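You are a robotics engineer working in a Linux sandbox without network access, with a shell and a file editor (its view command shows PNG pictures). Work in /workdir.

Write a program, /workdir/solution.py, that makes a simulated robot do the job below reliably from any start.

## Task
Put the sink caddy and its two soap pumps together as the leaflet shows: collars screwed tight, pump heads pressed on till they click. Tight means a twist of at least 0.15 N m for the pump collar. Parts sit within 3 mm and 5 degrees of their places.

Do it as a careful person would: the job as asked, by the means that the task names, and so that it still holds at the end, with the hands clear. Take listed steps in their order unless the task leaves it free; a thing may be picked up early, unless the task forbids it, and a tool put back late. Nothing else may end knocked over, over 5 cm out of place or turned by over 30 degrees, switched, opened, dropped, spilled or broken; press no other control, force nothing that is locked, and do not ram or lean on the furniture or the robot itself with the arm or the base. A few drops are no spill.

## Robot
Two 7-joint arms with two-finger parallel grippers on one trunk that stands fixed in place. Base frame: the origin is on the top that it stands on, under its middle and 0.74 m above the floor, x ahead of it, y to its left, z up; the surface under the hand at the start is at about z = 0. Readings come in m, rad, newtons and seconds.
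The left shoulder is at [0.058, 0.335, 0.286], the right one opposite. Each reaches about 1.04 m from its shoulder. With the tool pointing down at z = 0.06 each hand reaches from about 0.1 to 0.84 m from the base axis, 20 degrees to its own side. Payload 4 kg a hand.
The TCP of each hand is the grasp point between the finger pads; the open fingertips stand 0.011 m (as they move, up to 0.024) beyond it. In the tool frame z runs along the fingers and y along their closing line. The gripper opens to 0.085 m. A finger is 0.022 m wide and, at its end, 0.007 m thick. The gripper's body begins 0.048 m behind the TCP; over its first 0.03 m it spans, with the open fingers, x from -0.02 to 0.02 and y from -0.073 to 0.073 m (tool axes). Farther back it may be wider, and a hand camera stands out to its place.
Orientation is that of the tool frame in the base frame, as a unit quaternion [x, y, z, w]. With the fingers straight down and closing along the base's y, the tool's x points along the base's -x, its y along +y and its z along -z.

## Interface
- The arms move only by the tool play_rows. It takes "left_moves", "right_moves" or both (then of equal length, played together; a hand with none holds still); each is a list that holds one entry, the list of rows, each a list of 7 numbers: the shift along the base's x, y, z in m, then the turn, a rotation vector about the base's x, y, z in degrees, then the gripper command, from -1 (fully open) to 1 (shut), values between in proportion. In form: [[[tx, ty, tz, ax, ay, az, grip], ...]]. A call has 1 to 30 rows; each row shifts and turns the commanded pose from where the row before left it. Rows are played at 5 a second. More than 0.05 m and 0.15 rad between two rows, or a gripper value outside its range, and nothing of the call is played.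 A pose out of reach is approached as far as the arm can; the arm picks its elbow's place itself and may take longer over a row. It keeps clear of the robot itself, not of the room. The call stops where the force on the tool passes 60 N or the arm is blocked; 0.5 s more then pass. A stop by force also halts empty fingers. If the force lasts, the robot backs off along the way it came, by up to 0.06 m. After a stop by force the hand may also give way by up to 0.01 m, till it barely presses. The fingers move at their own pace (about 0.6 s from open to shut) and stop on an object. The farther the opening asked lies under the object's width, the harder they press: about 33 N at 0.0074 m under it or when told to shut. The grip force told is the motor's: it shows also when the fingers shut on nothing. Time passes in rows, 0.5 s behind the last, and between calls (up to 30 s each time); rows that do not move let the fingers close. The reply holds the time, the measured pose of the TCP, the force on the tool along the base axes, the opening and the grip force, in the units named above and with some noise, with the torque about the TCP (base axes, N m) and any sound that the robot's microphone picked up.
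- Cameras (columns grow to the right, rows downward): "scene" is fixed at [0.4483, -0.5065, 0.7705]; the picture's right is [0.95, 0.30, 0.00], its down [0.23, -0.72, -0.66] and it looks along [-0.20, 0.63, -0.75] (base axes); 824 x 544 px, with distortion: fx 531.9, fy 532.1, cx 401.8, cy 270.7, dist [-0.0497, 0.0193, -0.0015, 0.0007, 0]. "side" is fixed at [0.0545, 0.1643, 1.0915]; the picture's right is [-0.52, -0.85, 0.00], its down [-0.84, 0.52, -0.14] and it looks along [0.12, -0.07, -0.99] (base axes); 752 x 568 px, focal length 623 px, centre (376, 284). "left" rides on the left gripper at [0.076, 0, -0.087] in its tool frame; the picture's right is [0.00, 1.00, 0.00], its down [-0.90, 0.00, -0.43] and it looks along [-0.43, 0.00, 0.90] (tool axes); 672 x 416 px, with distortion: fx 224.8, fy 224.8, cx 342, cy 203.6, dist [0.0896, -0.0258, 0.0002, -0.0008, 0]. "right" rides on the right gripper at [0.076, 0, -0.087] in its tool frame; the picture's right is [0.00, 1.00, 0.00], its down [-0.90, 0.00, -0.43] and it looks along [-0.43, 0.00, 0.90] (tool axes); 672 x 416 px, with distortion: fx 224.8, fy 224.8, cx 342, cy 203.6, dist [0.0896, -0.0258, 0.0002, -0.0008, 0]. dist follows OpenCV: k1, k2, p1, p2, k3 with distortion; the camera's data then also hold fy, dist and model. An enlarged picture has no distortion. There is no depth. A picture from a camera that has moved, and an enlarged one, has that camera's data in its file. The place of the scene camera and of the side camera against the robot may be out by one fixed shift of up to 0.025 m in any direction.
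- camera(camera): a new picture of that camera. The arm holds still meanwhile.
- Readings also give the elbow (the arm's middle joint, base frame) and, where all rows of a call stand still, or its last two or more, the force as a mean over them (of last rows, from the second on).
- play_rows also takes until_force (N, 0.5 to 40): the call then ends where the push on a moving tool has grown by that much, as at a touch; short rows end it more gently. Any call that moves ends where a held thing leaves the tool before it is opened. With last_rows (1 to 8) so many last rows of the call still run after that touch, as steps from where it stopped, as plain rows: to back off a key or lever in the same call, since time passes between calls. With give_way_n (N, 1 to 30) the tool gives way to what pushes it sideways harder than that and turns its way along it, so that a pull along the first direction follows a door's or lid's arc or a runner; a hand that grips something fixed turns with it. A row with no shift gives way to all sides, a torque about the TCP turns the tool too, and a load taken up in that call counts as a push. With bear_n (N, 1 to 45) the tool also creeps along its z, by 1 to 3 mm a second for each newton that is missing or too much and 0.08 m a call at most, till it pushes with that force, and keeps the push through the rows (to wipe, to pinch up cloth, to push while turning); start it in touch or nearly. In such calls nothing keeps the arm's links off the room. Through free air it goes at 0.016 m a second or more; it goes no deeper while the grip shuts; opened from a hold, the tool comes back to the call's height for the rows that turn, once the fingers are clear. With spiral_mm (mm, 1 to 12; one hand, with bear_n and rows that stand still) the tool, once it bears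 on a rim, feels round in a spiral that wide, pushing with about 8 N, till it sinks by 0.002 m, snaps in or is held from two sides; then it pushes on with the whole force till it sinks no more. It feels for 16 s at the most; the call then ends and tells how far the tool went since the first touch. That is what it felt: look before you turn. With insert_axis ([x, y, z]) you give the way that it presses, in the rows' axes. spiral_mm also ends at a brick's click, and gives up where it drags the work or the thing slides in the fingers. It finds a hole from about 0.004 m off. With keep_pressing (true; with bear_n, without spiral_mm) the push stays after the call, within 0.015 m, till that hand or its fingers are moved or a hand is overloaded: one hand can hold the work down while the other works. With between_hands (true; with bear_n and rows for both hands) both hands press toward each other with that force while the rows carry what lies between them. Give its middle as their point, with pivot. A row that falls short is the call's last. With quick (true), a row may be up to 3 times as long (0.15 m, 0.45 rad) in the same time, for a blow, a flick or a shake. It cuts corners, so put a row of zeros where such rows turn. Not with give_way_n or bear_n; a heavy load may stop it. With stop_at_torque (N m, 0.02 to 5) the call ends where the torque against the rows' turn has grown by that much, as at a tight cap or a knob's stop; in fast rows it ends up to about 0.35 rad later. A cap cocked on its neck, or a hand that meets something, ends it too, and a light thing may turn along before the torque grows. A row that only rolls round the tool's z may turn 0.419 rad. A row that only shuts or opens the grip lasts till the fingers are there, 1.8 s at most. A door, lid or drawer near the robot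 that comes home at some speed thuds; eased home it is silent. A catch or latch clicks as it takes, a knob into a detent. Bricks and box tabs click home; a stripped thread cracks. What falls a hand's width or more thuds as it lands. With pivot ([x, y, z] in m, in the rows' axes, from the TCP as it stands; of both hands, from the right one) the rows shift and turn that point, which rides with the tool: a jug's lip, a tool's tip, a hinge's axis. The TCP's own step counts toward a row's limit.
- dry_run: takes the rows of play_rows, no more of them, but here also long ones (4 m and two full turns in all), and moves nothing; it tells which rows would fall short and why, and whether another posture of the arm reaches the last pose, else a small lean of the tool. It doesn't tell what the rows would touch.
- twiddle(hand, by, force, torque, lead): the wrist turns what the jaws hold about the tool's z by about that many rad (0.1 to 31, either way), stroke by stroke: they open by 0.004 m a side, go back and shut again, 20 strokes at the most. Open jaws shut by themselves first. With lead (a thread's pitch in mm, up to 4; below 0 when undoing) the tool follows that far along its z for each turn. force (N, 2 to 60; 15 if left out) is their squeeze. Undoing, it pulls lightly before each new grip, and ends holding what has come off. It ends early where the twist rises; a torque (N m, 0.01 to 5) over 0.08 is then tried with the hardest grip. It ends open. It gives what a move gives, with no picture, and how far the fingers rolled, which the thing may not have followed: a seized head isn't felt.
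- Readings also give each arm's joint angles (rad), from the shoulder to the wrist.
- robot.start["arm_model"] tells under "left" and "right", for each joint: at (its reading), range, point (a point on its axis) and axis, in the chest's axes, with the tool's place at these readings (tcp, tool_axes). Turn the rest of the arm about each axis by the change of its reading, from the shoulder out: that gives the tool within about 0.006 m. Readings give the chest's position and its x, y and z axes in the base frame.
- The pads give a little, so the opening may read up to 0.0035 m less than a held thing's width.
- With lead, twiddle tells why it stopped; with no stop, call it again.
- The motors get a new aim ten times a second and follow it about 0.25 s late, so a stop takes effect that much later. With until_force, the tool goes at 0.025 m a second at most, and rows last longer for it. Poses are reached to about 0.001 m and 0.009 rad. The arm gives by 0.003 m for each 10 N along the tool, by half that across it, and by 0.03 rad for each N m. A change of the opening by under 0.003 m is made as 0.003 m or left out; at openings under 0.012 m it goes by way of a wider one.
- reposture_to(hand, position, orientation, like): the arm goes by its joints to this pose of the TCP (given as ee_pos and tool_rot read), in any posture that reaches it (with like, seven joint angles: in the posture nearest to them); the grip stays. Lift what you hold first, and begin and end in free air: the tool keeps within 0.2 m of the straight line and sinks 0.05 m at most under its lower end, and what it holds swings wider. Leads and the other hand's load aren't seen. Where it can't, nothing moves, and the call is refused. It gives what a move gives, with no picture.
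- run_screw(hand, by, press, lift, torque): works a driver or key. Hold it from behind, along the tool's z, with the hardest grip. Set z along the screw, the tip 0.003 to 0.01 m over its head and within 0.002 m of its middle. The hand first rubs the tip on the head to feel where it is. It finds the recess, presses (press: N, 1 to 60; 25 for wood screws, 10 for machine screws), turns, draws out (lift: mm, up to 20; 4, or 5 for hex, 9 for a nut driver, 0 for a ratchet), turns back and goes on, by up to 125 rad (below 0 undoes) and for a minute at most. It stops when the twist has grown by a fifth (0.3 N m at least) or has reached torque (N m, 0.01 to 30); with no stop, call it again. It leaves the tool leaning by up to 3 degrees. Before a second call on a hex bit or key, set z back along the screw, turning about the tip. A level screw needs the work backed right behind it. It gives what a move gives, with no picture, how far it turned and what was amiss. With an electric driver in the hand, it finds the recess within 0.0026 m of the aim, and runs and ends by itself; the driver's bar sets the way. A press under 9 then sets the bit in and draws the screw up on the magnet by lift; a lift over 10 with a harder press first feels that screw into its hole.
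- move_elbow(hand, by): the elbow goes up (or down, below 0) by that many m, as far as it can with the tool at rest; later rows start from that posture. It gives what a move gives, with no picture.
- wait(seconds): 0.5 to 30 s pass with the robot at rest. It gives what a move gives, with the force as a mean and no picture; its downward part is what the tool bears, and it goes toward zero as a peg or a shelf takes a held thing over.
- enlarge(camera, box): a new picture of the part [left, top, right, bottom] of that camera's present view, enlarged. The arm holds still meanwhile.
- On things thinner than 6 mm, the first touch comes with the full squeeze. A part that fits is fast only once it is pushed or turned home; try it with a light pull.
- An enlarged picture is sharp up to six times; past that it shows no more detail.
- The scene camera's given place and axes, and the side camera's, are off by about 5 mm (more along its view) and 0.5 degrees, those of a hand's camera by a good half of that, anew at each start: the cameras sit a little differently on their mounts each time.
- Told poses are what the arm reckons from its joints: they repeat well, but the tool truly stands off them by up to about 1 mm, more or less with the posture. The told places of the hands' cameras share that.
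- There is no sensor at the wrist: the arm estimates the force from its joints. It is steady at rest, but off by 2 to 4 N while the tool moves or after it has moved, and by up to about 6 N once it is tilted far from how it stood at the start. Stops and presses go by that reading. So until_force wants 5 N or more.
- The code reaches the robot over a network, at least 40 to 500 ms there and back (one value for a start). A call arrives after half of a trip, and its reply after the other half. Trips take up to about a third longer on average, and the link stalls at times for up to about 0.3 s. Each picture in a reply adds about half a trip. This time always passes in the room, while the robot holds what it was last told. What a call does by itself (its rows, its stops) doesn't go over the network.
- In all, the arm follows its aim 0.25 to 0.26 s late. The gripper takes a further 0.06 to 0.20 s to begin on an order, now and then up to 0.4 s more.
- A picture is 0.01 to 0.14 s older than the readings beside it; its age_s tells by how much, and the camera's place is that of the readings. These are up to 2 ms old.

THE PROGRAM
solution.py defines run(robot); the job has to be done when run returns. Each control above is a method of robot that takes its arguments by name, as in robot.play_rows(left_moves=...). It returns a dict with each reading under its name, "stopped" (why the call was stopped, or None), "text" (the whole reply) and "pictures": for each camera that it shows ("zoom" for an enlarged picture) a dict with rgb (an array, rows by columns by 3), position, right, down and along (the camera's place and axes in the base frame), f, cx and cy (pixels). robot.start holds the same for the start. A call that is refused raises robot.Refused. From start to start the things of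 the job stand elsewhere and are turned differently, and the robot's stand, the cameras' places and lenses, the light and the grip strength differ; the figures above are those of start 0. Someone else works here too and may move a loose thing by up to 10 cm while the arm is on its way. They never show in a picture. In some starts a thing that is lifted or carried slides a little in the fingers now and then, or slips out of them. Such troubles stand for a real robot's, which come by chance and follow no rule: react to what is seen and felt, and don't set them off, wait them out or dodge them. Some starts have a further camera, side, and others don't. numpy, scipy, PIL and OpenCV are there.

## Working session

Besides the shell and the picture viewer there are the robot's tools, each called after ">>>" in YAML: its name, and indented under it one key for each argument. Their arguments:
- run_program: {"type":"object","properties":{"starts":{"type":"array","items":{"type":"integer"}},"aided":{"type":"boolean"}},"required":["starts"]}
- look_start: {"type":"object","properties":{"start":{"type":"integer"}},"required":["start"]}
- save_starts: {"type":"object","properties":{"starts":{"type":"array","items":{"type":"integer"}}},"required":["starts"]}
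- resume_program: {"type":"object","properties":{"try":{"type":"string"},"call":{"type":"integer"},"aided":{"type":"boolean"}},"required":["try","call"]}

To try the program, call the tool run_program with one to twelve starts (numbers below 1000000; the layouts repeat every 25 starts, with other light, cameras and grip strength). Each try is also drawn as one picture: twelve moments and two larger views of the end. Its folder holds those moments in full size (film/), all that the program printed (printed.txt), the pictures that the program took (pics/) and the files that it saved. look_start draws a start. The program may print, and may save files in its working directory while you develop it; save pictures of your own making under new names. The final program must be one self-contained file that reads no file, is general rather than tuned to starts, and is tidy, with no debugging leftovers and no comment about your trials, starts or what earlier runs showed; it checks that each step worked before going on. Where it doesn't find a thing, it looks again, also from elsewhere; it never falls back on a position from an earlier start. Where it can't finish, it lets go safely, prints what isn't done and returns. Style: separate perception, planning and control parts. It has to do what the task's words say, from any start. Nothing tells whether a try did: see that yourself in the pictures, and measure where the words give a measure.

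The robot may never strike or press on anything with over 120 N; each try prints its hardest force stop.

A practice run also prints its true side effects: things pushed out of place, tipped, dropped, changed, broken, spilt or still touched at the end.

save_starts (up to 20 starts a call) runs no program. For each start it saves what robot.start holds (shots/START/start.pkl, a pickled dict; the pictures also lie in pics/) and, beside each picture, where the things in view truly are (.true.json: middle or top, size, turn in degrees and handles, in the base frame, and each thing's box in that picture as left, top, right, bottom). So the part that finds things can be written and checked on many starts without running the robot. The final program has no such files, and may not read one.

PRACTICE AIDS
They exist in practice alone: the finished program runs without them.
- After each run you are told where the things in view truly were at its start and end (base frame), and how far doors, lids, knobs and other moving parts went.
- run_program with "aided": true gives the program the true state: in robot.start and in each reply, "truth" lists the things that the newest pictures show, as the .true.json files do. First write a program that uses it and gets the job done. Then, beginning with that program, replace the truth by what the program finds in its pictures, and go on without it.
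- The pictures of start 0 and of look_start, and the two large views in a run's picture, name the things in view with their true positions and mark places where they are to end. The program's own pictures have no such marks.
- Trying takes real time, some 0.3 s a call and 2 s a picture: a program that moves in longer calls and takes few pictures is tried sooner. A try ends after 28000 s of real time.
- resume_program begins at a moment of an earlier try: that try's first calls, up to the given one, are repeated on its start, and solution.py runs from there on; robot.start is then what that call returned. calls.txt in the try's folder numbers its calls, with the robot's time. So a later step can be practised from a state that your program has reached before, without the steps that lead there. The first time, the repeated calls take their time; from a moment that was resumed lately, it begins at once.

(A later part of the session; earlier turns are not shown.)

```bash
cd /workdir; cat src/60_planning.py src/62_leaflet.py
```

```text
# ======================================================================================
# Planning: grasps, clearance and paths
# ======================================================================================

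TRAVEL_HEIGHT = 0.135
TRAVEL_GAP = 0.02
FINGER_PLAY = 0.014
RELEASE_PLAY = 0.007
PITCHES = np.radians([0, 15, -15, 30, -30, 45, -45, 60, -60, 75, -75, 90, -90, 105, -105, 120, -120, 135, -135])


class Trouble(Exception):
    """Something did not go as planned."""


def pad_centre(shape):
    """The point of the tool frame about which the pads hold a part."""
    return UP * (fingertip(shape.width) - 0.008)


def grasp(shape, hold, pitch, side):
    """The tool's pose, in a part's frame, whose fingers reach down to the height `hold`."""
    axes = tool_axes(side, pitch)
    return Pose(UP * (hold + 0.008 * abs(math.cos(pitch)) + 0.011 * abs(math.sin(pitch))) - axes @ pad_centre(shape), axes)


@functools.cache
def grasps_of(shape):
    """Rows of (tool pose, cost, family); grasps of one family cannot be told apart once the part is held."""
    sides = np.radians([0, 180, 15, -15, 165, -165]) if shape is HEAD else shape.turns()
    return [(grasp(shape, hold, pitch, side), 0.3 * rank + (shape is HEAD) * 2 * abs(math.sin(side)),
             (hold, pitch, side * (shape is HEAD)))
            for rank, hold in enumerate(shape.holds) for pitch in PITCHES for side in sides]


class Berth:
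    """Where a part is to be left: its pose there, and how far it slides straight down into it."""

    def __init__(self, shape, pose, depth=0.01):
        self.shape, self.pose, self.depth = shape, pose, depth


class Dock:
    """Where one hand takes or leaves a part: the part's pose there, how it sits in the hand, and the way out.

    The way leads straight up by `depth` and then along `out`, until the part has come up by `rise`.
    """

    def __init__(self, arm, shape, pose, in_hand, depth, cost=0.0, family=None):
        self.arm, self.shape, self.pose, self.in_hand = arm, shape, pose, in_hand
        self.depth, self.cost, self.family, self.out = depth, cost, family, UP
        self.tool = pose @ in_hand.inverse()
        self.rise = max(TRAVEL_HEIGHT - pose.p[2] - (shape.corners @ pose.R[2]).min(), depth + 0.05)

    def above(self, height):
        return self.tool.shifted(UP * min(height, self.depth) + self.out * max(height - self.depth, 0))

    @property
    def hover(self):
        return self.above(self.rise)

    def follow(self, pose):
        """Keeps the open hand's aim on a part that is found a little off."""
        change, centre = pose @ self.pose.inverse(), pad_centre(self.shape)
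        axes = turn(UP, change.yaw) @ self.tool.R
        self.pose, self.tool = pose, Pose(change.apply(self.tool.apply(centre)) - axes @ centre, axes)

    def reseat(self, pose, in_hand):
        """Aims the held part anew at a pose, or at the turn of it that looks the same and is nearest."""
        twist = (pose.inverse() @ self.tool @ in_hand).yaw
        left_over = wrap(twist, 2 * math.pi / self.shape.repeats) if self.shape.repeats else 0.0
        self.pose, self.in_hand = pose.spun(twist - left_over), in_hand
        self.tool = self.pose @ in_hand.inverse()


class Planner:
    """Finds grasps, places and paths that keep clear of everything known."""

    def __init__(self, world, arms):
        self.world, self.arms = world, arms
        self.random = np.random.default_rng(0)
        self.refused = []
        self.visited = {arm.side: [] for arm in arms}
        self.working = None

    # ---- clearance ----

    @staticmethod
    def body(arm, q, opening, load=None, tool=None):
        """Centres, radii and least gaps of the balls that cover hand, load and links at these joint angles."""
        p, R, joints, _ = arm.kinematics.forward(q)
        if tool:
            p, R = tool.p[None], tool.R[None]
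        balls = hand_balls(opening)
        if load is not None:
            balls = np.r_[balls, np.c_[load, np.zeros(len(load)), np.full(len(load), 0.001)]]
        links = [joints[:, 1] + s * (joints[:, 3] - joints[:, 1]) for s in (0.45, 0.6, 0.75, 0.9)]
        links += [joints[:, 3] + s * (joints[:, 5] - joints[:, 3]) for s in np.linspace(0, 1, 7)]
        centres = np.concatenate([p[:, None] + balls[:, :3] @ R.transpose(0, 2, 1), np.stack(links, 1)], 1)
        return (centres, np.r_[balls[:, 3], np.full(len(links), LINK_RADIUS + 0.008)],
                np.r_[balls[:, 4], np.full(len(links), 0.012)])

    def other(self, arm):
        return self.arms[1 - self.arms.index(arm)]

    def gaps(self, arm, q, opening, load=None, ignore=(), other_arm=False):
        """Each ball's room to spare toward the obstacles, and its height over the table."""
        centres, radii, least = self.body(arm, q, opening, load)
        distance = self.world.distance(centres, ignore)
        if other_arm:
            other = self.other(arm)
            balls, sizes, _ = self.body(other, other.joints[None], other.opening, other.load)
            big = sizes > 0.01
            apart = spatial.distance.cdist(centres.reshape(-1, 3), balls[0, big]) - sizes[big] - 0.04
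            distance = np.minimum(distance, apart.min(1).reshape(distance.shape))
        return distance - radii - least, centres[..., 2] - radii - least

    def strain(self, arm, poses, opening, load=None, ignore=(), other_arm=False):
        """How awkward each pose is for this arm; infinite where it cannot be taken."""
        p, R = np.array([pose.p for pose in poses]), np.array([pose.R for pose in poses])
        cost = np.full(len(poses), np.inf)
        q, room = arm.kinematics.inverse(p, R)
        reached = np.flatnonzero(room > 0.04)
        for rows in np.array_split(reached, 1 + len(reached) // 400) if len(reached) else ():
            gap, height = self.gaps(arm, q[rows], opening, load, ignore, other_arm)
            near = np.exp(-np.maximum(gap, 0) / 0.006)
            crowding = 0.03 * near.sum(1) + 0.4 * near[:, :FINGERTIP_BALLS].max(1) + 2 * near[:, FINGERTIP_BALLS:].max(1)
            posture = 2 * np.exp(-room[rows] / 0.15) + 0.6 * np.exp(-(q[rows, 1] / 0.15) ** 2)
            cost[rows] = np.where((gap.min(1) > 0) & (height.min(1) > -0.002), crowding + posture, np.inf)
        for side, pose in self.refused:
            if side == arm.side:
                cost += 2 * ((np.linalg.norm(p - pose.p, axis=1) < 0.05) & (np.sum(R * pose.R, (1, 2)) > 2.8))
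        return cost

    def refuse(self, arm, pose):
        """Makes a pose that did not work out, and those like it, a poorer choice."""
        self.refused.append((arm.side, pose))

    # ---- taking and leaving parts ----

    def rate(self, docks, play, ignore):
        """Those of one arm's docks that it can reach and draw out of, cheapest first."""
        docks = [dock for dock in docks if abs(dock.tool.R[2, 1]) < 0.2 and dock.tool.R[2, 2] < 0.05]
        if not docks:
            return []
        arm, shape = docks[0].arm, docks[0].shape
        opening = min(shape.width + play, WIDEST_OPENING)

        def passing(docks, share, weight):
            poses = [dock.above(dock.rise * share) for dock in docks]
            for dock, cost in zip(docks, self.strain(arm, poses, opening, ignore=ignore) if docks else ()):
                dock.cost += weight * cost
            return [dock for dock in docks if np.isfinite(dock.cost)]

        docks = passing(docks, 0, 1)
        for dock in list(docks):
            tilt = math.acos(min(1, -dock.tool.R[2, 2]))
            dock.cost += tilt * (1.2 if dock.tool.R[2, 0] > 0 else 1.6)
            if 0.2 < tilt < 1.25:
                docks.append(copy.copy(dock))
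                docks[-1].out, docks[-1].cost = dock.tool.R[:, 2] / dock.tool.R[2, 2], dock.cost + 1
        for share in (1, 0.7, 0.45, 0.25, 0.1):
            docks = passing(docks, share, 0.2)
        return sorted((dock for dock in docks if dock.out is UP or self.carries_clear(dock, ignore)), key=lambda d: d.cost)

    def carries_clear(self, dock, ignore):
        corners = dock.in_hand.apply(dock.shape.corners)
        swept = [dock.above(height).apply(corners) for height in np.linspace(dock.depth + 0.01, dock.rise, 8)]
        return self.world.distance(np.array(swept), ignore).min() > 0.003

    def picks(self, arm, part):
        """The docks at which this arm can take a part, cheapest first."""
        shape, depth = part.shape, 0.01
        while part.carrier and part.carrier.distance(part.corners + UP * depth).min() < 0.004:
            depth += 0.005
        tips = hand_balls(shape.width)[:FINGERTIP_BALLS]
        docks = []
        for tool, cost, family in grasps_of(shape):
            tool = part.pose @ tool
            if abs(tool.R[2, 1]) < 0.1 and tool.R[2, 2] < 0.05:
                tool = tool.raised(max(0.0, 0.0015 - (tool.apply(tips[:, :3])[:, 2] - tips[:, 3]).min()))
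                cost += 0.3 * (arm is not self.working) + 0.05 * np.abs(tool.R - arm.pose.R).sum()
                docks.append(Dock(arm, shape, part.pose, tool.inverse() @ part.pose, depth, cost, family))
        return self.rate(docks, FINGER_PLAY, (part,))

    def puts(self, arm, in_hand, berth, ignore=()):
        """The docks at which this arm can leave a part that it holds like this, cheapest first."""
        docks = [Dock(arm, berth.shape, berth.pose.spun(angle), in_hand, berth.depth) for angle in berth.shape.turns()]
        for dock in docks:
            dock.cost = 0.05 * np.abs(dock.tool.R - arm.pose.R).sum()
        return self.rate(docks, RELEASE_PLAY, ignore)

    def best_pick(self, part, berth, picks=None, ignore=()):
        """The cheapest pick after which the same hand can leave the part in the berth, and the cost of both."""
        best, least, tried = None, np.inf, set()
        for pick in sorted(picks or (pick for arm in self.arms for pick in self.picks(arm, part)), key=lambda d: d.cost):
            if pick.cost < least and (pick.arm, pick.family) not in tried:
                tried.add((pick.arm, pick.family))
                puts = self.puts(pick.arm, pick.in_hand, berth, (part, *ignore))
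                if puts and pick.cost + puts[0].cost < least:
                    best, least = pick, pick.cost + puts[0].cost
        return best, least

    def free_spots(self, near, radius, ignore=()):
        """Points of the bare table with this much room around them; open ones near a point come first."""
        room = self.world.room
        spots = room.ground[::3, ::3][(grown(room.hull, -8) & grown(room.bare, 4))[::3, ::3]]
        gap = np.minimum(self.world.distance(spots + UP * 0.015, ignore), self.world.distance(spots + UP * 0.1, ignore))
        cost = np.where(gap > radius, np.linalg.norm((spots - near)[:, :2], axis=1) - 4 * gap, np.inf)
        while cost.min() < np.inf:
            spot = spots[cost.argmin()]
            cost[np.linalg.norm(spots - spot, axis=1) < 0.07] = np.inf
            yield spot

    def resting_places(self, shape, near, ignore=()):
        """Berths on the bare table: upright ones for a part that can stand, and lying ones for one that can lie."""
        rests = [rest for rest in shape.rests if rest.R[2, 2] > -0.9]
        for spot in itertools.islice(self.free_spots(near, min(shape.extent + 0.02, 0.07), ignore), 14):
            for rest in rests:
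                yaws = [0.0] if rest.R[2, 2] > 0.99 and shape.repeats != 1 else np.arange(6) * math.pi / 3
                yield from (Berth(shape, upright(spot, yaw) @ rest) for yaw in yaws)

    def detour(self, part, berth):
        """A pick and a place on the table from where the part can be taken anew and brought to its berth."""
        picks = [pick for arm in self.arms for pick in self.picks(arm, part)]
        options = []
        for stop in self.resting_places(part.shape, (part.pose.p + berth.pose.p) / 2, (part,)) if picks else ():
            pick, cost = self.best_pick(part, stop, picks)
            if pick:
                self.world.lose(part)
                onward = self.best_pick(Part(part.shape, stop.pose), berth)[1]
                self.world.move(part, part.pose)
                options.append((cost + min(onward, 20 - 5 * stop.pose.R[2, 2]), pick, stop))
                if sum(option[0] < 10 for option in options) >= 3:
                    break
        return min(options, key=lambda option: option[0])[1:] if options else (None, None)

    def stroke(self, arm, collar, opening):
        """The dock at which this arm begins its longest free clockwise turn of a collar, and that turn's angle."""
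        bearing = math.atan2(*(collar.pose.p - arm.kinematics.shoulder)[1::-1])
        step = math.radians(10)
        tools = [upright(collar.pose.p) @ grasp(COLLAR, 0.004, 0.0, bearing - k * step) for k in range(-13, 14)]
        cost = sum(self.strain(arm, [tool.raised(h) for tool in tools], opening, ignore=(collar,)) for h in (0, 0.04, 0.08))
        runs = [(count * step - 0.5 * cost[first:first + count + 1].mean(), first, count)
                for first in range(len(tools)) for count in range(5, 18) if first + count < len(tools)]
        merit, first, count = max(runs)
        return Dock(arm, COLLAR, collar.pose, tools[first].inverse() @ collar.pose, 0.025, 3 - merit), count * step

    # ---- paths ----

    def glide(self, a, b):
        """Joint angles at short steps from a to b."""
        return np.linspace(a, b, 3 + int(np.abs(b - a) @ [50, 50, 25, 35, 15, 15, 8]))

    def way_points(self, arm, goal):
        """Poses worth passing through on the way to a goal."""
        poses = [pose.raised(h) for pose in (arm.pose, goal) for h in (0.04, 0.08, 0.14, 0.22)]
        poses += [pose.shifted(-pose.R[:, 2] * back) for pose in (arm.pose, goal) for back in (0.05, 0.12)]
        shoulder = arm.kinematics.shoulder
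        bearings = [math.atan2(*(pose.p - shoulder)[1::-1]) for pose in (arm.pose, goal)]
        for _ in range(160):
            bearing = self.random.uniform(min(bearings) - 0.5, max(bearings) + 0.5)
            p = shoulder * [1, 1, 0] + heading(bearing) * (0.15 + 0.44 * self.random.random() ** 1.5)
            axes = tool_axes(bearing + self.random.uniform(-2.6, 2.6))
            poses.append(Pose(p + UP * self.random.uniform(0.2, 0.48), axes))
        return poses + self.visited[arm.side][-30:]

    def route(self, arm, goal):
        """Joint angles of the corners of a free path to the goal, or None."""
        last, room = arm.kinematics.solve(goal)
        ends = np.array([arm.joints, last])

        def margins(q):
            gap, height = self.gaps(arm, q, arm.opening, arm.load, other_arm=True)
            return gap.min(1), height.min(1)

        end_gaps, end_heights = margins(ends)
        if room <= 0 or end_gaps[1] < -0.003:
            return None

        def free(q):
            gap, height = margins(q)
            away = spatial.distance.cdist(arm.kinematics.forward(q)[0], [arm.pose.p, goal.p])
            return ((gap > np.minimum((end_gaps - 0.003 + 0.08 * away).min(1), TRAVEL_GAP))
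                    & (height > np.minimum((end_heights + 0.3 * away).min(1), TRAVEL_HEIGHT) - 0.012))

        if free(self.glide(*ends)).all():
            self.visited[arm.side].append(arm.pose)
            return list(ends)
        poses = self.way_points(arm, goal)
        q, room = arm.kinematics.inverse(np.array([w.p for w in poses]), np.array([w.R for w in poses]))
        q = q[(room > 0.06) & (np.abs(q[:, 1]) > 0.06)]
        nodes = np.r_[ends, q[free(q)]]
        lengths = spatial.distance.cdist(*[nodes * [0.4, 0.5, 0.2, 0.35, 0.2, 0.2, 0.1]] * 2) + 0.05
        lengths[0, 1] = lengths[1, 0] = 0
        checked = set()
        while len(checked) < 500:
            _, before = csgraph.dijkstra(lengths, indices=0, return_predecessors=True)
            path = [1]
            while path[0] > 0:
                path.insert(0, before[path[0]])
            if path[0] < 0:
                return None
            for i, j in zip(path, path[1:]):
                if (i, j) not in checked:
                    checked.add((i, j))
                    if not free(self.glide(nodes[i], nodes[j])).all():
                        lengths[i, j] = lengths[j, i] = 0
                        break
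            else:
                self.visited[arm.side] += [Pose(*pose) for pose in zip(*arm.kinematics.forward(nodes[path[:-1]])[:2])]
                return list(nodes[path])
        return None

    def parking(self, arm):
        """Poses, best first, where an idle arm stands aside on its own side."""
        shoulder = arm.kinematics.shoulder
        outward = math.copysign(1, shoulder[1])
        options = [(bearing, reach, side) for bearing in np.radians([75, 90, 60, 110, 130, 45, 150, 25, 0])
                   for reach in (0.38, 0.2) for side in (0, -1.5, 1.5)]
        poses = [Pose(shoulder * [1, 1, 0] + heading(outward * b) * r + UP * 0.36, tool_axes(outward * b + s))
                 for b, r, s in options]
        cost = 3 * self.strain(arm, poses, WIDEST_OPENING, arm.load) + [abs(b - 1.3) - r + 0.1 * abs(s) for b, r, s in options]
        return [poses[i] for i in np.argsort(cost)[:6] if np.isfinite(cost[i])]


# ======================================================================================
# Planning: the leaflet and where to build it
# ======================================================================================

SCREWING_OPENING = 0.05


def kit():
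    """All that belongs to the job, the larger things first; where any of it is, is not known yet."""
    stand = Part(STAND)
    riders = [Part(shape, carrier=stand) for shape, _ in STAND_SEATS]
    for rider, (_, seat) in zip(riders, STAND_SEATS):
        rider.pose = seat
    loose = (AMBER_BOTTLE, GREEN_BOTTLE, BRUSH, CUP, HEAD, HEAD, COLLAR, COLLAR, SPRING, SPRING)
    return [Part(CADDY), stand, *riders, *map(Part, loose)]


class Step:
    """A part that goes `depth` down into or over the top of its `guide`, an earlier step's part, `along` the
    guide's length. Once let go, or screwed down, it `sinks` some more."""

    def __init__(self, shape, guide=None, depth=0.0, along=0.0, sinks=0.0):
        self.shape, self.guide, self.depth, self.along, self.sinks = shape, guide, depth, along, sinks
        self.part, self.done = None, False

    @property
    def below(self):
        """The steps that this one stands on, from the caddy up."""
        return [*self.guide.below, self.guide] if self.guide else []

    @property
    def name(self):
        bottle = [step.shape.name for step in self.below if step.along]
        return " for the ".join([self.shape.name, *bottle])

    @property
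    def seat(self):
        """The pose at which the part is let go. The spouts point to the caddy's front."""
        guide, yaw = self.guide.part, self.below[0].part.pose.yaw
        if self.shape is HEAD:
            yaw += wrap(self.below[1].part.pose.yaw - yaw, math.pi / 2) / 2 - math.pi / 2
        return upright(guide.pose.apply([self.along, 0, guide.shape.height]) - UP * self.depth, yaw)

    @property
    def berth(self):
        return Berth(self.shape, self.seat, self.depth + 0.008)

    @property
    def carrier(self):
        return self.below[1].part if self.shape is COLLAR else self.guide.part


def leaflet(caddy):
    """The steps in the leaflet's order: amber on the left, green on the right, seen from the front."""
    base = Step(CADDY)
    base.part = caddy
    bottles = [Step(AMBER_BOTTLE, base, 0.028, along=-POCKET), Step(GREEN_BOTTLE, base, 0.028, along=POCKET)]
    barrels = [Step(BARREL, bottle, 0.094) for bottle in bottles]
    springs = [Step(SPRING, barrel, 0.011, sinks=0.032) for barrel in barrels]
    plungers = [Step(PLUNGER, barrel, 0.017) for barrel in barrels]
    collars = [Step(COLLAR, plunger, 0.053, sinks=0.01) for plunger in plungers]
    heads = [Step(HEAD, plunger, 0.014) for plunger in plungers]
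    cup = Step(CUP, base, 0.028)
    return [*bottles, *barrels, *springs, *plungers, *collars, *heads, cup, Step(BRUSH, cup, 0.046)]


class Site:
    """Judges places for the caddy by how well the arms could do every step there."""

    GOOD = 3.0

    def __init__(self, planner):
        self.planner, self.arms, self.world = planner, planner.arms, planner.world
        self.caddy, = self.world.of_shape(CADDY)

    def rehearsal(self, pose):
        """A planner for a world with only the stand and the caddy, which is at this pose."""
        parts = [Part(CADDY, pose), *self.world.of_shape(STAND)]
        return Planner(World(self.world.shoulders, self.world.room, parts), self.arms)

    def turning_cost(self, planner, collar):
        return min(planner.stroke(arm, collar, SCREWING_OPENING)[0].cost for arm in self.arms)

    def cost(self, pose):
        """The cost of the most awkward step, with a share of that of all steps."""
        planner = self.rehearsal(pose)
        costs = [self.turning_cost(planner, Part(COLLAR, pose @ Pose((x, 0, 0.109)))) for x in (-POCKET, POCKET)]
        for step in leaflet(planner.world.parts[0]):
            if max(costs) == np.inf:
                break
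            costs.append(np.inf)
            for pitch in PITCHES[:5]:
                holds = [grasp(step.shape, step.shape.holds[0], pitch, side).inverse()
                         for side in (0, math.pi)[:1 + (step.shape is HEAD)]]
                if costs[-1] > 0.8 + 1.2 * abs(pitch):
                    puts = [dock for arm in self.arms for hold in holds for dock in planner.puts(arm, hold, step.berth)]
                    costs[-1] = min([costs[-1], *(dock.cost for dock in puts)])
            step.part = Part(step.shape, step.seat.raised(-step.sinks))
            planner.world.parts.append(step.part)
        return max(costs) + 0.2 * np.mean(costs)

    def as_it_stands(self):
        """The cost of building where the caddy is, and its pose with the better of its long sides as the front."""
        return min(((self.cost(pose), pose) for pose in (self.caddy.pose, self.caddy.pose.spun(math.pi))), key=lambda x: x[0])

    def elsewhere(self, limit):
        """A pick and a free berth for the caddy that costs less than the limit, or (None, None)."""
        picks = [pick for arm in self.arms for pick in self.planner.picks(arm, self.caddy)]
        outline = CADDY.corners[CADDY.corners[:, 2] > 0] * [1, 1, 0.5]
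        best, room = (None, None), self.world.room
        inland = grown(room.hull, -4)
        for spot in itertools.islice(self.planner.free_spots(self.caddy.pose.p, 0.055, (self.caddy,)), 25 * bool(picks)):
            for yaw in self.caddy.pose.yaw + np.radians([0, 25, -25, 50, -50, 75, -75]):
                berth = Berth(CADDY, upright(spot, yaw))
                edge = berth.pose.apply(outline)
                if self.world.distance(edge, (self.caddy,)).min() > 0.025 and room.at(inland, edge).all():
                    pick, _ = self.planner.best_pick(self.caddy, berth, picks)
                    cost = min(self.cost(berth.pose.spun(a)) for a in (0, math.pi)) if pick else np.inf
                    if cost < limit:
                        best, limit = (pick, berth), cost
                    if limit < self.GOOD:
                        return best
        return best
```

```bash
cd /workdir; cat src/65_views.py src/70_control.py src/73_handling.py
```

```text
# ======================================================================================
# Planning: where to look
# ======================================================================================

class Survey:
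    """Chooses where to look next, so that the table within reach gets seen from several sides."""

    HEIGHT = 0.34

    def __init__(self, world, planner, eyes):
        self.world, self.planner = world, planner
        ground = world.room.ground[::3, ::3].reshape(-1, 3)
        reach = np.min([np.linalg.norm((ground - s)[:, :2], axis=1) for s in world.shoulders], 0)
        self.spots = ground[(reach < 0.8) & (world.robot_distance(ground + UP * 0.02) > 0.01)]
        self.looks, self.used = np.zeros(len(self.spots)), set()
        self.options = []
        for arm in planner.arms:
            lens, camera = eyes.lenses[arm.side]
            for bearing in np.radians(np.arange(-140, 141, 20)):
                for reach, side in itertools.product((0.19, 0.38, 0.47, 0.56), (-1.8, -0.9, 0, 0.9, 1.8)):
                    p = arm.kinematics.shoulder * [1, 1, 0] + heading(bearing) * reach + UP * self.HEIGHT
                    pose = Pose(p, tool_axes(bearing + side))
                    self.options.append((arm, pose, self.shown(lens, eyes.where(arm, self.spots, pose), pose @ camera)))

    def shown(self, lens, pixels, camera):
        """Which spots a picture shows above the fingers, steeply enough and past the robot's own body."""
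        toward = camera.p - self.spots
        shown = lens.inside(pixels, 12) & (pixels[:, 1] < lens.size[1] * 0.56) & (unit(toward)[:, 2] > 0.66)
        rays = self.spots[shown, None] + toward[shown, None] * np.linspace(0.08, 0.8, 8)[:, None]
        shown[shown] = self.world.robot_distance(rays).min(1) > 0.01
        return shown

    def begin_anew(self):
        self.looks[:] = 0
        self.used.clear()

    def note(self, picture):
        pixels = picture.project(self.spots)
        self.looks += self.shown(picture, pixels, picture.camera) & ~picture.lookup(picture.hidden, pixels)

    def distance_from(self, parts):
        return spatial.distance.cdist(self.spots[:, :2], [part.middle[:2] for part in parts]).min(1)

    def best_views(self, interest, wanted, least=5.0):
        """Views, best first, that add at least so much, for an interest in each spot and a number of looks wanted."""
        room = self.world.room
        near_table = room.at(grown(room.table, 3), self.spots)
        unknown = room.at(room.votes.sum(0) == 0, self.spots) & (self.spots @ room.wall[0] < room.wall[1])
        worth = interest * (near_table * (self.looks < wanted) * 0.4 ** self.looks + 0.1 * unknown * ~near_table)
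        off_table = ndimage.distance_transform_edt(~room.hull, room.CELL)
        rated = []
        for index, (arm, pose, shown) in enumerate(self.options):
            gain = worth[shown].sum()
            if index not in self.used and gain > least and room.at(off_table, pose.p) < (0.02 if pose.p @ room.wall[0] > 0.1 else 0.15):
                effort = 0.3 * np.linalg.norm(pose.p - arm.pose.p) + 0.02 * np.abs(pose.R - arm.pose.R).sum()
                rated.append((gain * (1 - effort), index))
        for _, index in sorted(rated, reverse=True):
            arm, pose, _ = self.options[index]
            if self.planner.strain(arm, [pose], WIDEST_OPENING, arm.load, other_arm=True)[0] < 0.5:
                self.used.add(index)
                yield arm, pose


# ======================================================================================
# Control: one arm
# ======================================================================================

class OutOfReach(Trouble):
    """The arm did not get to where it was sent."""


class Slipped(Trouble):
    """The held part left the fingers."""


class Arm:
    """Drives one arm and keeps track of its readings and of what it holds."""

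    def __init__(self, robot, side):
        self.robot, self.side = robot, side
        self.kinematics = Kinematics(robot.start, side)
        self.held = self.in_hand = None
        self.squeeze, self.sounds = -1.0, ""
        self.read(robot.start)

    def read(self, reply):
        reading = {key[len(self.side) + 1:]: value for key, value in reply.items() if key.startswith(self.side)}
        self.pose = Pose(reading["ee_pos"], Rotation.from_quat(reading["tool_rot"]).as_matrix())
        self.joints, self.opening = np.array(reading["joint angles"]), reading["gripper_width"]
        self.sounds += "".join(line for line in reply["text"].splitlines() if line.startswith("heard"))
        if self.held and self.opening < self.held.shape.width - 0.005:
            name = self.let_go().shape.name
            raise Slipped(f"the {name} slipped out of the {self.side} hand")
        return reply

    @property
    def carried(self):
        """The pose of the held part."""
        return self.pose @ self.in_hand

    @property
    def load(self):
        """The corners of the held part in the tool frame."""
        return self.in_hand.apply(self.held.shape.corners) if self.held else None

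    def let_go(self):
        """Notes that the part is no longer held, and where it was last."""
        part, self.held = self.held, None
        part.pose = self.carried
        return part

    def rows_through(self, poses, step):
        rows, last = [], self.pose
        for pose in poses:
            shift, spin = last.step_to(pose)
            count = max(1, math.ceil(max(np.linalg.norm(shift) / step, np.linalg.norm(spin) / min(0.14, 8 * step))))
            rows += [[*(shift / count).tolist(), *np.degrees(spin / count).tolist(), self.squeeze]] * count
            last = pose
        return rows

    def play(self, rows, **options):
        """Plays rows and tells why they did not get to their end, if they did not."""
        for first in range(0, len(rows), 30):
            batch, aim = rows[first:first + 30], self.pose
            for row in batch:
                aim = Pose(aim.p + row[:3], Rotation.from_rotvec(row[3:6], degrees=True).as_matrix() @ aim.R)
            reply = self.read(self.robot.play_rows(**{self.side + "_moves": [batch]}, **options))
            shift, spin = self.pose.step_to(aim)
            if reply["stopped"] or np.linalg.norm(shift) > 0.006 or np.linalg.norm(spin) > 0.05:
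                return reply["stopped"] or "it fell short of its aim"
        return None

    def move(self, *poses, step=0.03):
        """Straight moves through free air."""
        stopped = self.play(self.rows_through(poses, step))
        if stopped:
            raise OutOfReach(f"the {self.side} arm was stopped: {stopped}")

    def settle(self, goal):
        """A straight move that is then put right, to end exactly at the goal."""
        for _ in range(3):
            shift, spin = self.pose.step_to(goal)
            if np.linalg.norm(shift) > 0.0003 or np.linalg.norm(spin) > 0.004:
                self.move(goal, step=0.02)

    def follow(self, corners, goal):
        """Follows a path that is straight in the joints between its corners.

        Rows lead only the tool, so a stretch on which the elbow would stray is gone by the joints."""
        ends = [a + (b - a) * (k + 1) / count for a, b in zip(corners, corners[1:])
                for count in [1 + int(abs(b[0] - a[0]) / 1.3)] for k in range(count)]
        for end in ends:
            path = np.linspace(self.joints, end, 40)
            p, R, _, _ = self.kinematics.forward(path)
            last = goal if end is ends[-1] else Pose(p[-1], R[-1])
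            if self.kinematics.drift(path) < 0.35 or not self.reposture(last, end):
                spin = Rotation.from_matrix(R[1:] @ R[:-1].transpose(0, 2, 1)).magnitude()
                effort = np.r_[0, np.cumsum(np.maximum(np.linalg.norm(np.diff(p, axis=0), axis=1) / 0.04, spin / 0.13))]
                shares = np.interp(np.linspace(0, effort[-1], math.ceil(effort[-1]) + 2)[1:], effort, np.linspace(0, 1, 40))
                p, R, _, _ = self.kinematics.forward(path[0] + shares[:, None] * (end - path[0]))
                self.move(*(Pose(*pose) for pose in zip(p[:-1], R[:-1])), last, step=0.048)

    def reposture(self, goal, joints):
        """Goes to a pose by the joints; tells whether the robot took that on."""
        try:
            reply = self.robot.reposture_to(hand=self.side, position=goal.p.tolist(), like=joints.tolist(),
                                            orientation=Rotation.from_matrix(goal.R).as_quat().tolist())
        except self.robot.Refused:
            return False
        if self.read(reply)["stopped"] or np.linalg.norm(self.pose.p - goal.p) > 0.012:
            raise OutOfReach(f"the {self.side} arm was stopped on its way: {reply['stopped']}")
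        return True

    def feel(self, *poses, force=6.0, step=0.0025):
        """Moves until the tool touches something; tells whether it did."""
        return self.play(self.rows_through(poses, step), until_force=force) is not None

    def wiggle_in(self):
        """Bears down on a rim and feels round for the way in."""
        self.play([[0, 0, 0, 0, 0, 0, self.squeeze]] * 2, bear_n=8, spiral_mm=3, insert_axis=[0, 0, -1])

    def roll(self, angle):
        """Turns the hand about its own axis."""
        count = 1 + int(abs(angle) / 0.4)
        stopped = self.play([[0, 0, 0, *np.degrees(self.pose.R[:, 2] * angle / count).tolist(), self.squeeze]] * count)
        if stopped:
            raise OutOfReach(f"the {self.side} hand could not turn: {stopped}")

    def twist(self, angle, torque, lead):
        """Turns what is between the fingers and ends open. Gives how far they rolled and why they stopped."""
        reply = self.read(self.robot.twiddle(hand=self.side, by=angle, force=15, torque=torque, lead=lead))
        self.squeeze = self.command_for(self.opening)
        return reply["fingers rolled"], reply["stopped"]

    @staticmethod
    def command_for(opening):
        return float(np.clip(1 - 2 * opening / WIDEST_OPENING, -1, 1))

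    def set_opening(self, opening):
        if self.squeeze != self.command_for(opening):
            self.squeeze = self.command_for(opening)
            self.play([[0, 0, 0, 0, 0, 0, self.squeeze]])

    def rest(self, seconds):
        self.read(self.robot.wait(seconds=seconds))


# ======================================================================================
# Control: taking, fitting and leaving parts
# ======================================================================================

class Blocked(Trouble):
    """The held part would not go into its seat."""


class Handling:
    """The robot's skills, each guided by sight and checked by touch."""

    PECKS = (0.0, 0.0, 0.0015, -0.0015, 0.003, -0.003)
    TIGHT = 0.25
    THREAD_LEAD = 3

    def __init__(self, world, planner, eyes, inspector):
        self.world, self.planner, self.eyes, self.inspector = world, planner, eyes, inspector
        self.parked, self.dock = set(), None

    # ---- getting about ----

    def travel(self, arm, goal):
        self.parked.discard(arm)
        route = self.planner.route(arm, goal)
        try:
            if route is None:
                raise OutOfReach(f"the {arm.side} arm has no free way there")
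            arm.follow(route, goal)
        except OutOfReach:
            self.planner.refuse(arm, goal)
            raise

    def park(self, arm):
        for pose in () if arm in self.parked else self.planner.parking(arm):
            with contextlib.suppress(OutOfReach):
                self.travel(arm, pose)
                self.parked.add(arm)
                return

    def enter(self, dock):
        """Brings the hand over a dock, with the other arm out of its way."""
        self.park(self.planner.other(dock.arm))
        self.planner.working = dock.arm
        self.travel(dock.arm, dock.hover)
        self.dock = dock

    def rise_to(self, height):
        """Draws the hand out along its dock's way, slowly while it is close to the seat."""
        dock, arm = self.dock, self.dock.arm
        straight = dock.above(min(height, dock.depth)).p[2] - arm.pose.p[2]
        if straight > 0.001:
            arm.move(arm.pose.raised(straight), step=0.012)
        if height > dock.depth:
            arm.move(dock.above(height))

    def withdraw(self):
        """Brings the hand back to free air from the dock that it is at."""
        if self.dock:
            if not self.dock.arm.held and self.dock.arm.squeeze == 1:
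                self.dock.arm.set_opening(self.dock.shape.width + RELEASE_PLAY)
            self.rise_to(self.dock.rise)
            self.dock = None

    # ---- aiming ----

    def clear_view(self, part):
        """The height over the dock from which the camera sees the part's top past the fingertips."""
        tips = self.dock.tool.apply(pad_centre(part.shape))[2] - 0.008
        return min(part.corners[:, 2].max() - tips + 0.012 + 0.85 * part.shape.width, self.dock.rise)

    def sight(self, part, earlier=(), **leeway):
        """Measures a part from a close picture and any earlier ones, and gives them all."""
        arm = self.dock.arm
        pictures = [*earlier, self.eyes.close(arm, part.exposed)]
        if self.inspector.measure(part, pictures, 0.0015 if any(earlier) else 0.003, **leeway) is False:
            self.planner.refuse(arm, self.dock.hover)
            self.world.lose([part, *part.carriers][-1])
            raise Trouble(f"the {part.shape.name} is not where it was")
        return pictures

    def reach_for(self, part, dock, opening):
        """Lowers the open hand around a part."""
        arm = dock.arm
        arm.set_opening(opening)
        self.enter(dock)
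        pictures = self.sight(part)
        dock.follow(part.pose)
        arm.move(dock.above(self.clear_view(part)))
        self.sight(part, pictures)
        dock.follow(part.pose)
        over = max(part.corners[:, 2].max() - dock.tool.apply(pad_centre(part.shape))[2] + 0.016, 0.01)
        arm.settle(dock.above(over))
        if arm.feel(dock.above(min(over, dock.depth)), dock.tool, force=8, step=0.005):
            self.planner.refuse(arm, dock.tool)
            raise Trouble(f"the fingers met something beside the {part.shape.name}")

    def grip(self, part):
        dock, arm = self.dock, self.dock.arm
        arm.set_opening(0)
        if abs(arm.opening - part.shape.width) > 0.004:
            self.planner.refuse(arm, dock.tool)
            raise Trouble(f"the fingers did not close on the {part.shape.name}")
        arm.held, arm.in_hand = part, dock.in_hand.shifted((dock.tool.p - arm.pose.p) @ arm.pose.R * [1, 0, 1])
        part.known, part.carrier = False, None

    def release(self, pose, carrier=None):
        part = self.dock.arm.let_go()
        part.carrier = carrier
        self.world.move(part, pose)
        self.dock.arm.set_opening(part.shape.width + RELEASE_PLAY)
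        return part

    # ---- taking and leaving ----

    def take(self, part, dock):
        self.reach_for(part, dock, part.shape.width + FINGER_PLAY)
        self.grip(part)
        self.withdraw()

    def bring(self, arm, berth):
        """Carries the held part over a berth; tells whether the arm can leave it there."""
        docks = self.planner.puts(arm, arm.in_hand, berth)
        if docks:
            self.enter(docks[0])
        return bool(docks)

    def check_hold(self, pose):
        """Aims the held part at a pose, as it sits in the fingers now. A spring's coils would mislead the fit."""
        arm = self.dock.arm
        if arm.held.shape is not SPRING:
            self.inspector.measure_held(arm)
        self.dock.reseat(pose, arm.in_hand)

    def set_down(self, arm, berths):
        """Leaves the held part on the table, at the first of the berths that the arm can reach."""
        berth = next((berth for berth in berths if self.bring(arm, berth)), None)
        if not berth:
            raise Trouble(f"there is no room to put the {arm.held.shape.name} down")
        self.check_hold(berth.pose)
        arm.move(self.dock.above(0.02), step=0.02)
        arm.feel(self.dock.above(-0.003 if berth.shape is SPRING else -0.008))
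        self.release(berth.pose)
        self.withdraw()

    def aim_at(self, step):
        """Measures the step's guide from beside the held part and from right over it."""
        dock, arm, guide = self.dock, self.dock.arm, step.guide.part
        aside = dock.hover.shifted(-0.035 * heading(math.atan2(*(dock.tool.R @ [0.076, 0, -0.1])[1::-1])))
        self.rise_to(dock.rise)
        if guide.shape is not CADDY and np.isfinite(self.planner.strain(arm, [aside], arm.opening, arm.load)[0]):
            arm.move(aside)
        pictures = {part: self.sight(part) for part in dict.fromkeys([step.carrier, guide])}
        dock.reseat(step.seat, arm.in_hand)
        arm.move(dock.above(step.depth + 0.045))
        for part, earlier in pictures.items():
            self.sight(part, earlier)
        self.check_hold(step.seat)

    def fit(self, arm, step):
        """Puts the held part into its seat, trying a little to either side where it catches."""
        if not self.bring(arm, step.berth):
            raise Blocked(f"the {step.name} cannot be fitted as it is held")
        way_in = {SPRING: self.drop_in, COLLAR: self.slip_over, HEAD: self.press_on}.get(step.shape, self.slide_in)
        for peck in self.PECKS:
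            self.aim_at(step)
            self.dock.reseat(step.seat.shifted(peck * np.cross(UP, arm.pose.R[:, 1])), arm.in_hand)
            if way_in(step):
                step.part = self.release(upright(arm.carried.p, self.dock.pose.yaw), step.carrier)
                return
        self.planner.refuse(arm, self.dock.tool)
        raise Blocked(f"the {step.name} does not go in")

    def lower(self, start, end, **touch):
        """Feels down between two heights over the seat, and gives the height at which the part has stopped."""
        dock, arm = self.dock, self.dock.arm
        if start:
            arm.settle(dock.above(start))
        arm.feel(arm.pose.raised(dock.above(end).p[2] - arm.pose.p[2]), **touch)
        return arm.carried.p[2] - dock.pose.p[2]

    def slide_in(self, step):
        """For a part that goes in until it stands."""
        left = self.lower(step.depth + 0.006, -0.006, step=0.003)
        if left > 0.005 and step.guide.shape is CADDY:
            self.dock.arm.wiggle_in()
            left = self.lower(None, -0.006, step=0.003)
        return left < 0.005

    def drop_in(self, step):
        """For the spring, which is let go once it is well inside the barrel; any touch means that it is not."""
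        dock, arm = self.dock, self.dock.arm
        arm.settle(dock.above(step.depth + 0.014))
        return not arm.feel(dock.tool, force=5, step=0.002)

    def slip_over(self, step):
        """For the collar: over the plunger's rod first, and then onto the bottle's neck."""
        dock, arm = self.dock, self.dock.arm
        if self.lower(step.depth + 0.006, 0.018, step=0.003) > 0.021:
            return False
        dock.reseat(Pose([*step.carrier.top[:2], dock.pose.p[2]], dock.pose.R), arm.in_hand)
        return self.lower(0.012, -0.006, step=0.002) < 0.0035

    def press_on(self, step):
        """For the head, which goes onto the rod and is pressed till it clicks."""
        self.dock.arm.sounds = ""
        if self.lower(step.depth + 0.006, 0.0, step=0.002) > 0.0105:
            return False
        self.press_home()
        return True

    def press_home(self):
        for force in (18, 26):
            if "snap" not in self.dock.arm.sounds:
                self.lower(None, -0.012, force=force, step=0.001)

    # ---- finishing ----

    def screw(self, step):
        """Turns a collar, stroke by stroke, until it is tight."""
        collar = step.part
        dock, stroke = min((self.planner.stroke(arm, collar, SCREWING_OPENING) for arm in self.planner.arms),
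                           key=lambda choice: choice[0].cost + 0.3 * (choice[0].arm is not self.planner.working))
        if not np.isfinite(dock.cost):
            raise Trouble(f"no hand can turn the {step.name}")
        arm = dock.arm
        self.reach_for(collar, dock, SCREWING_OPENING)
        start = Pose([*dock.tool.p[:2], step.carrier.top[2] + fingertip(COLLAR.width)], dock.tool.R)
        turned = 0.0
        while turned < 10 * math.pi:
            rolled, stopped = arm.twist(stroke, self.TIGHT, self.THREAD_LEAD)
            turned += rolled
            if stopped:
                break
            arm.roll(-rolled)
            arm.settle(start)
        self.dock.tool = arm.pose
        if not stopped or "torque" not in stopped:
            raise Trouble(f"the {step.name} does not get tight: {stopped}")
```

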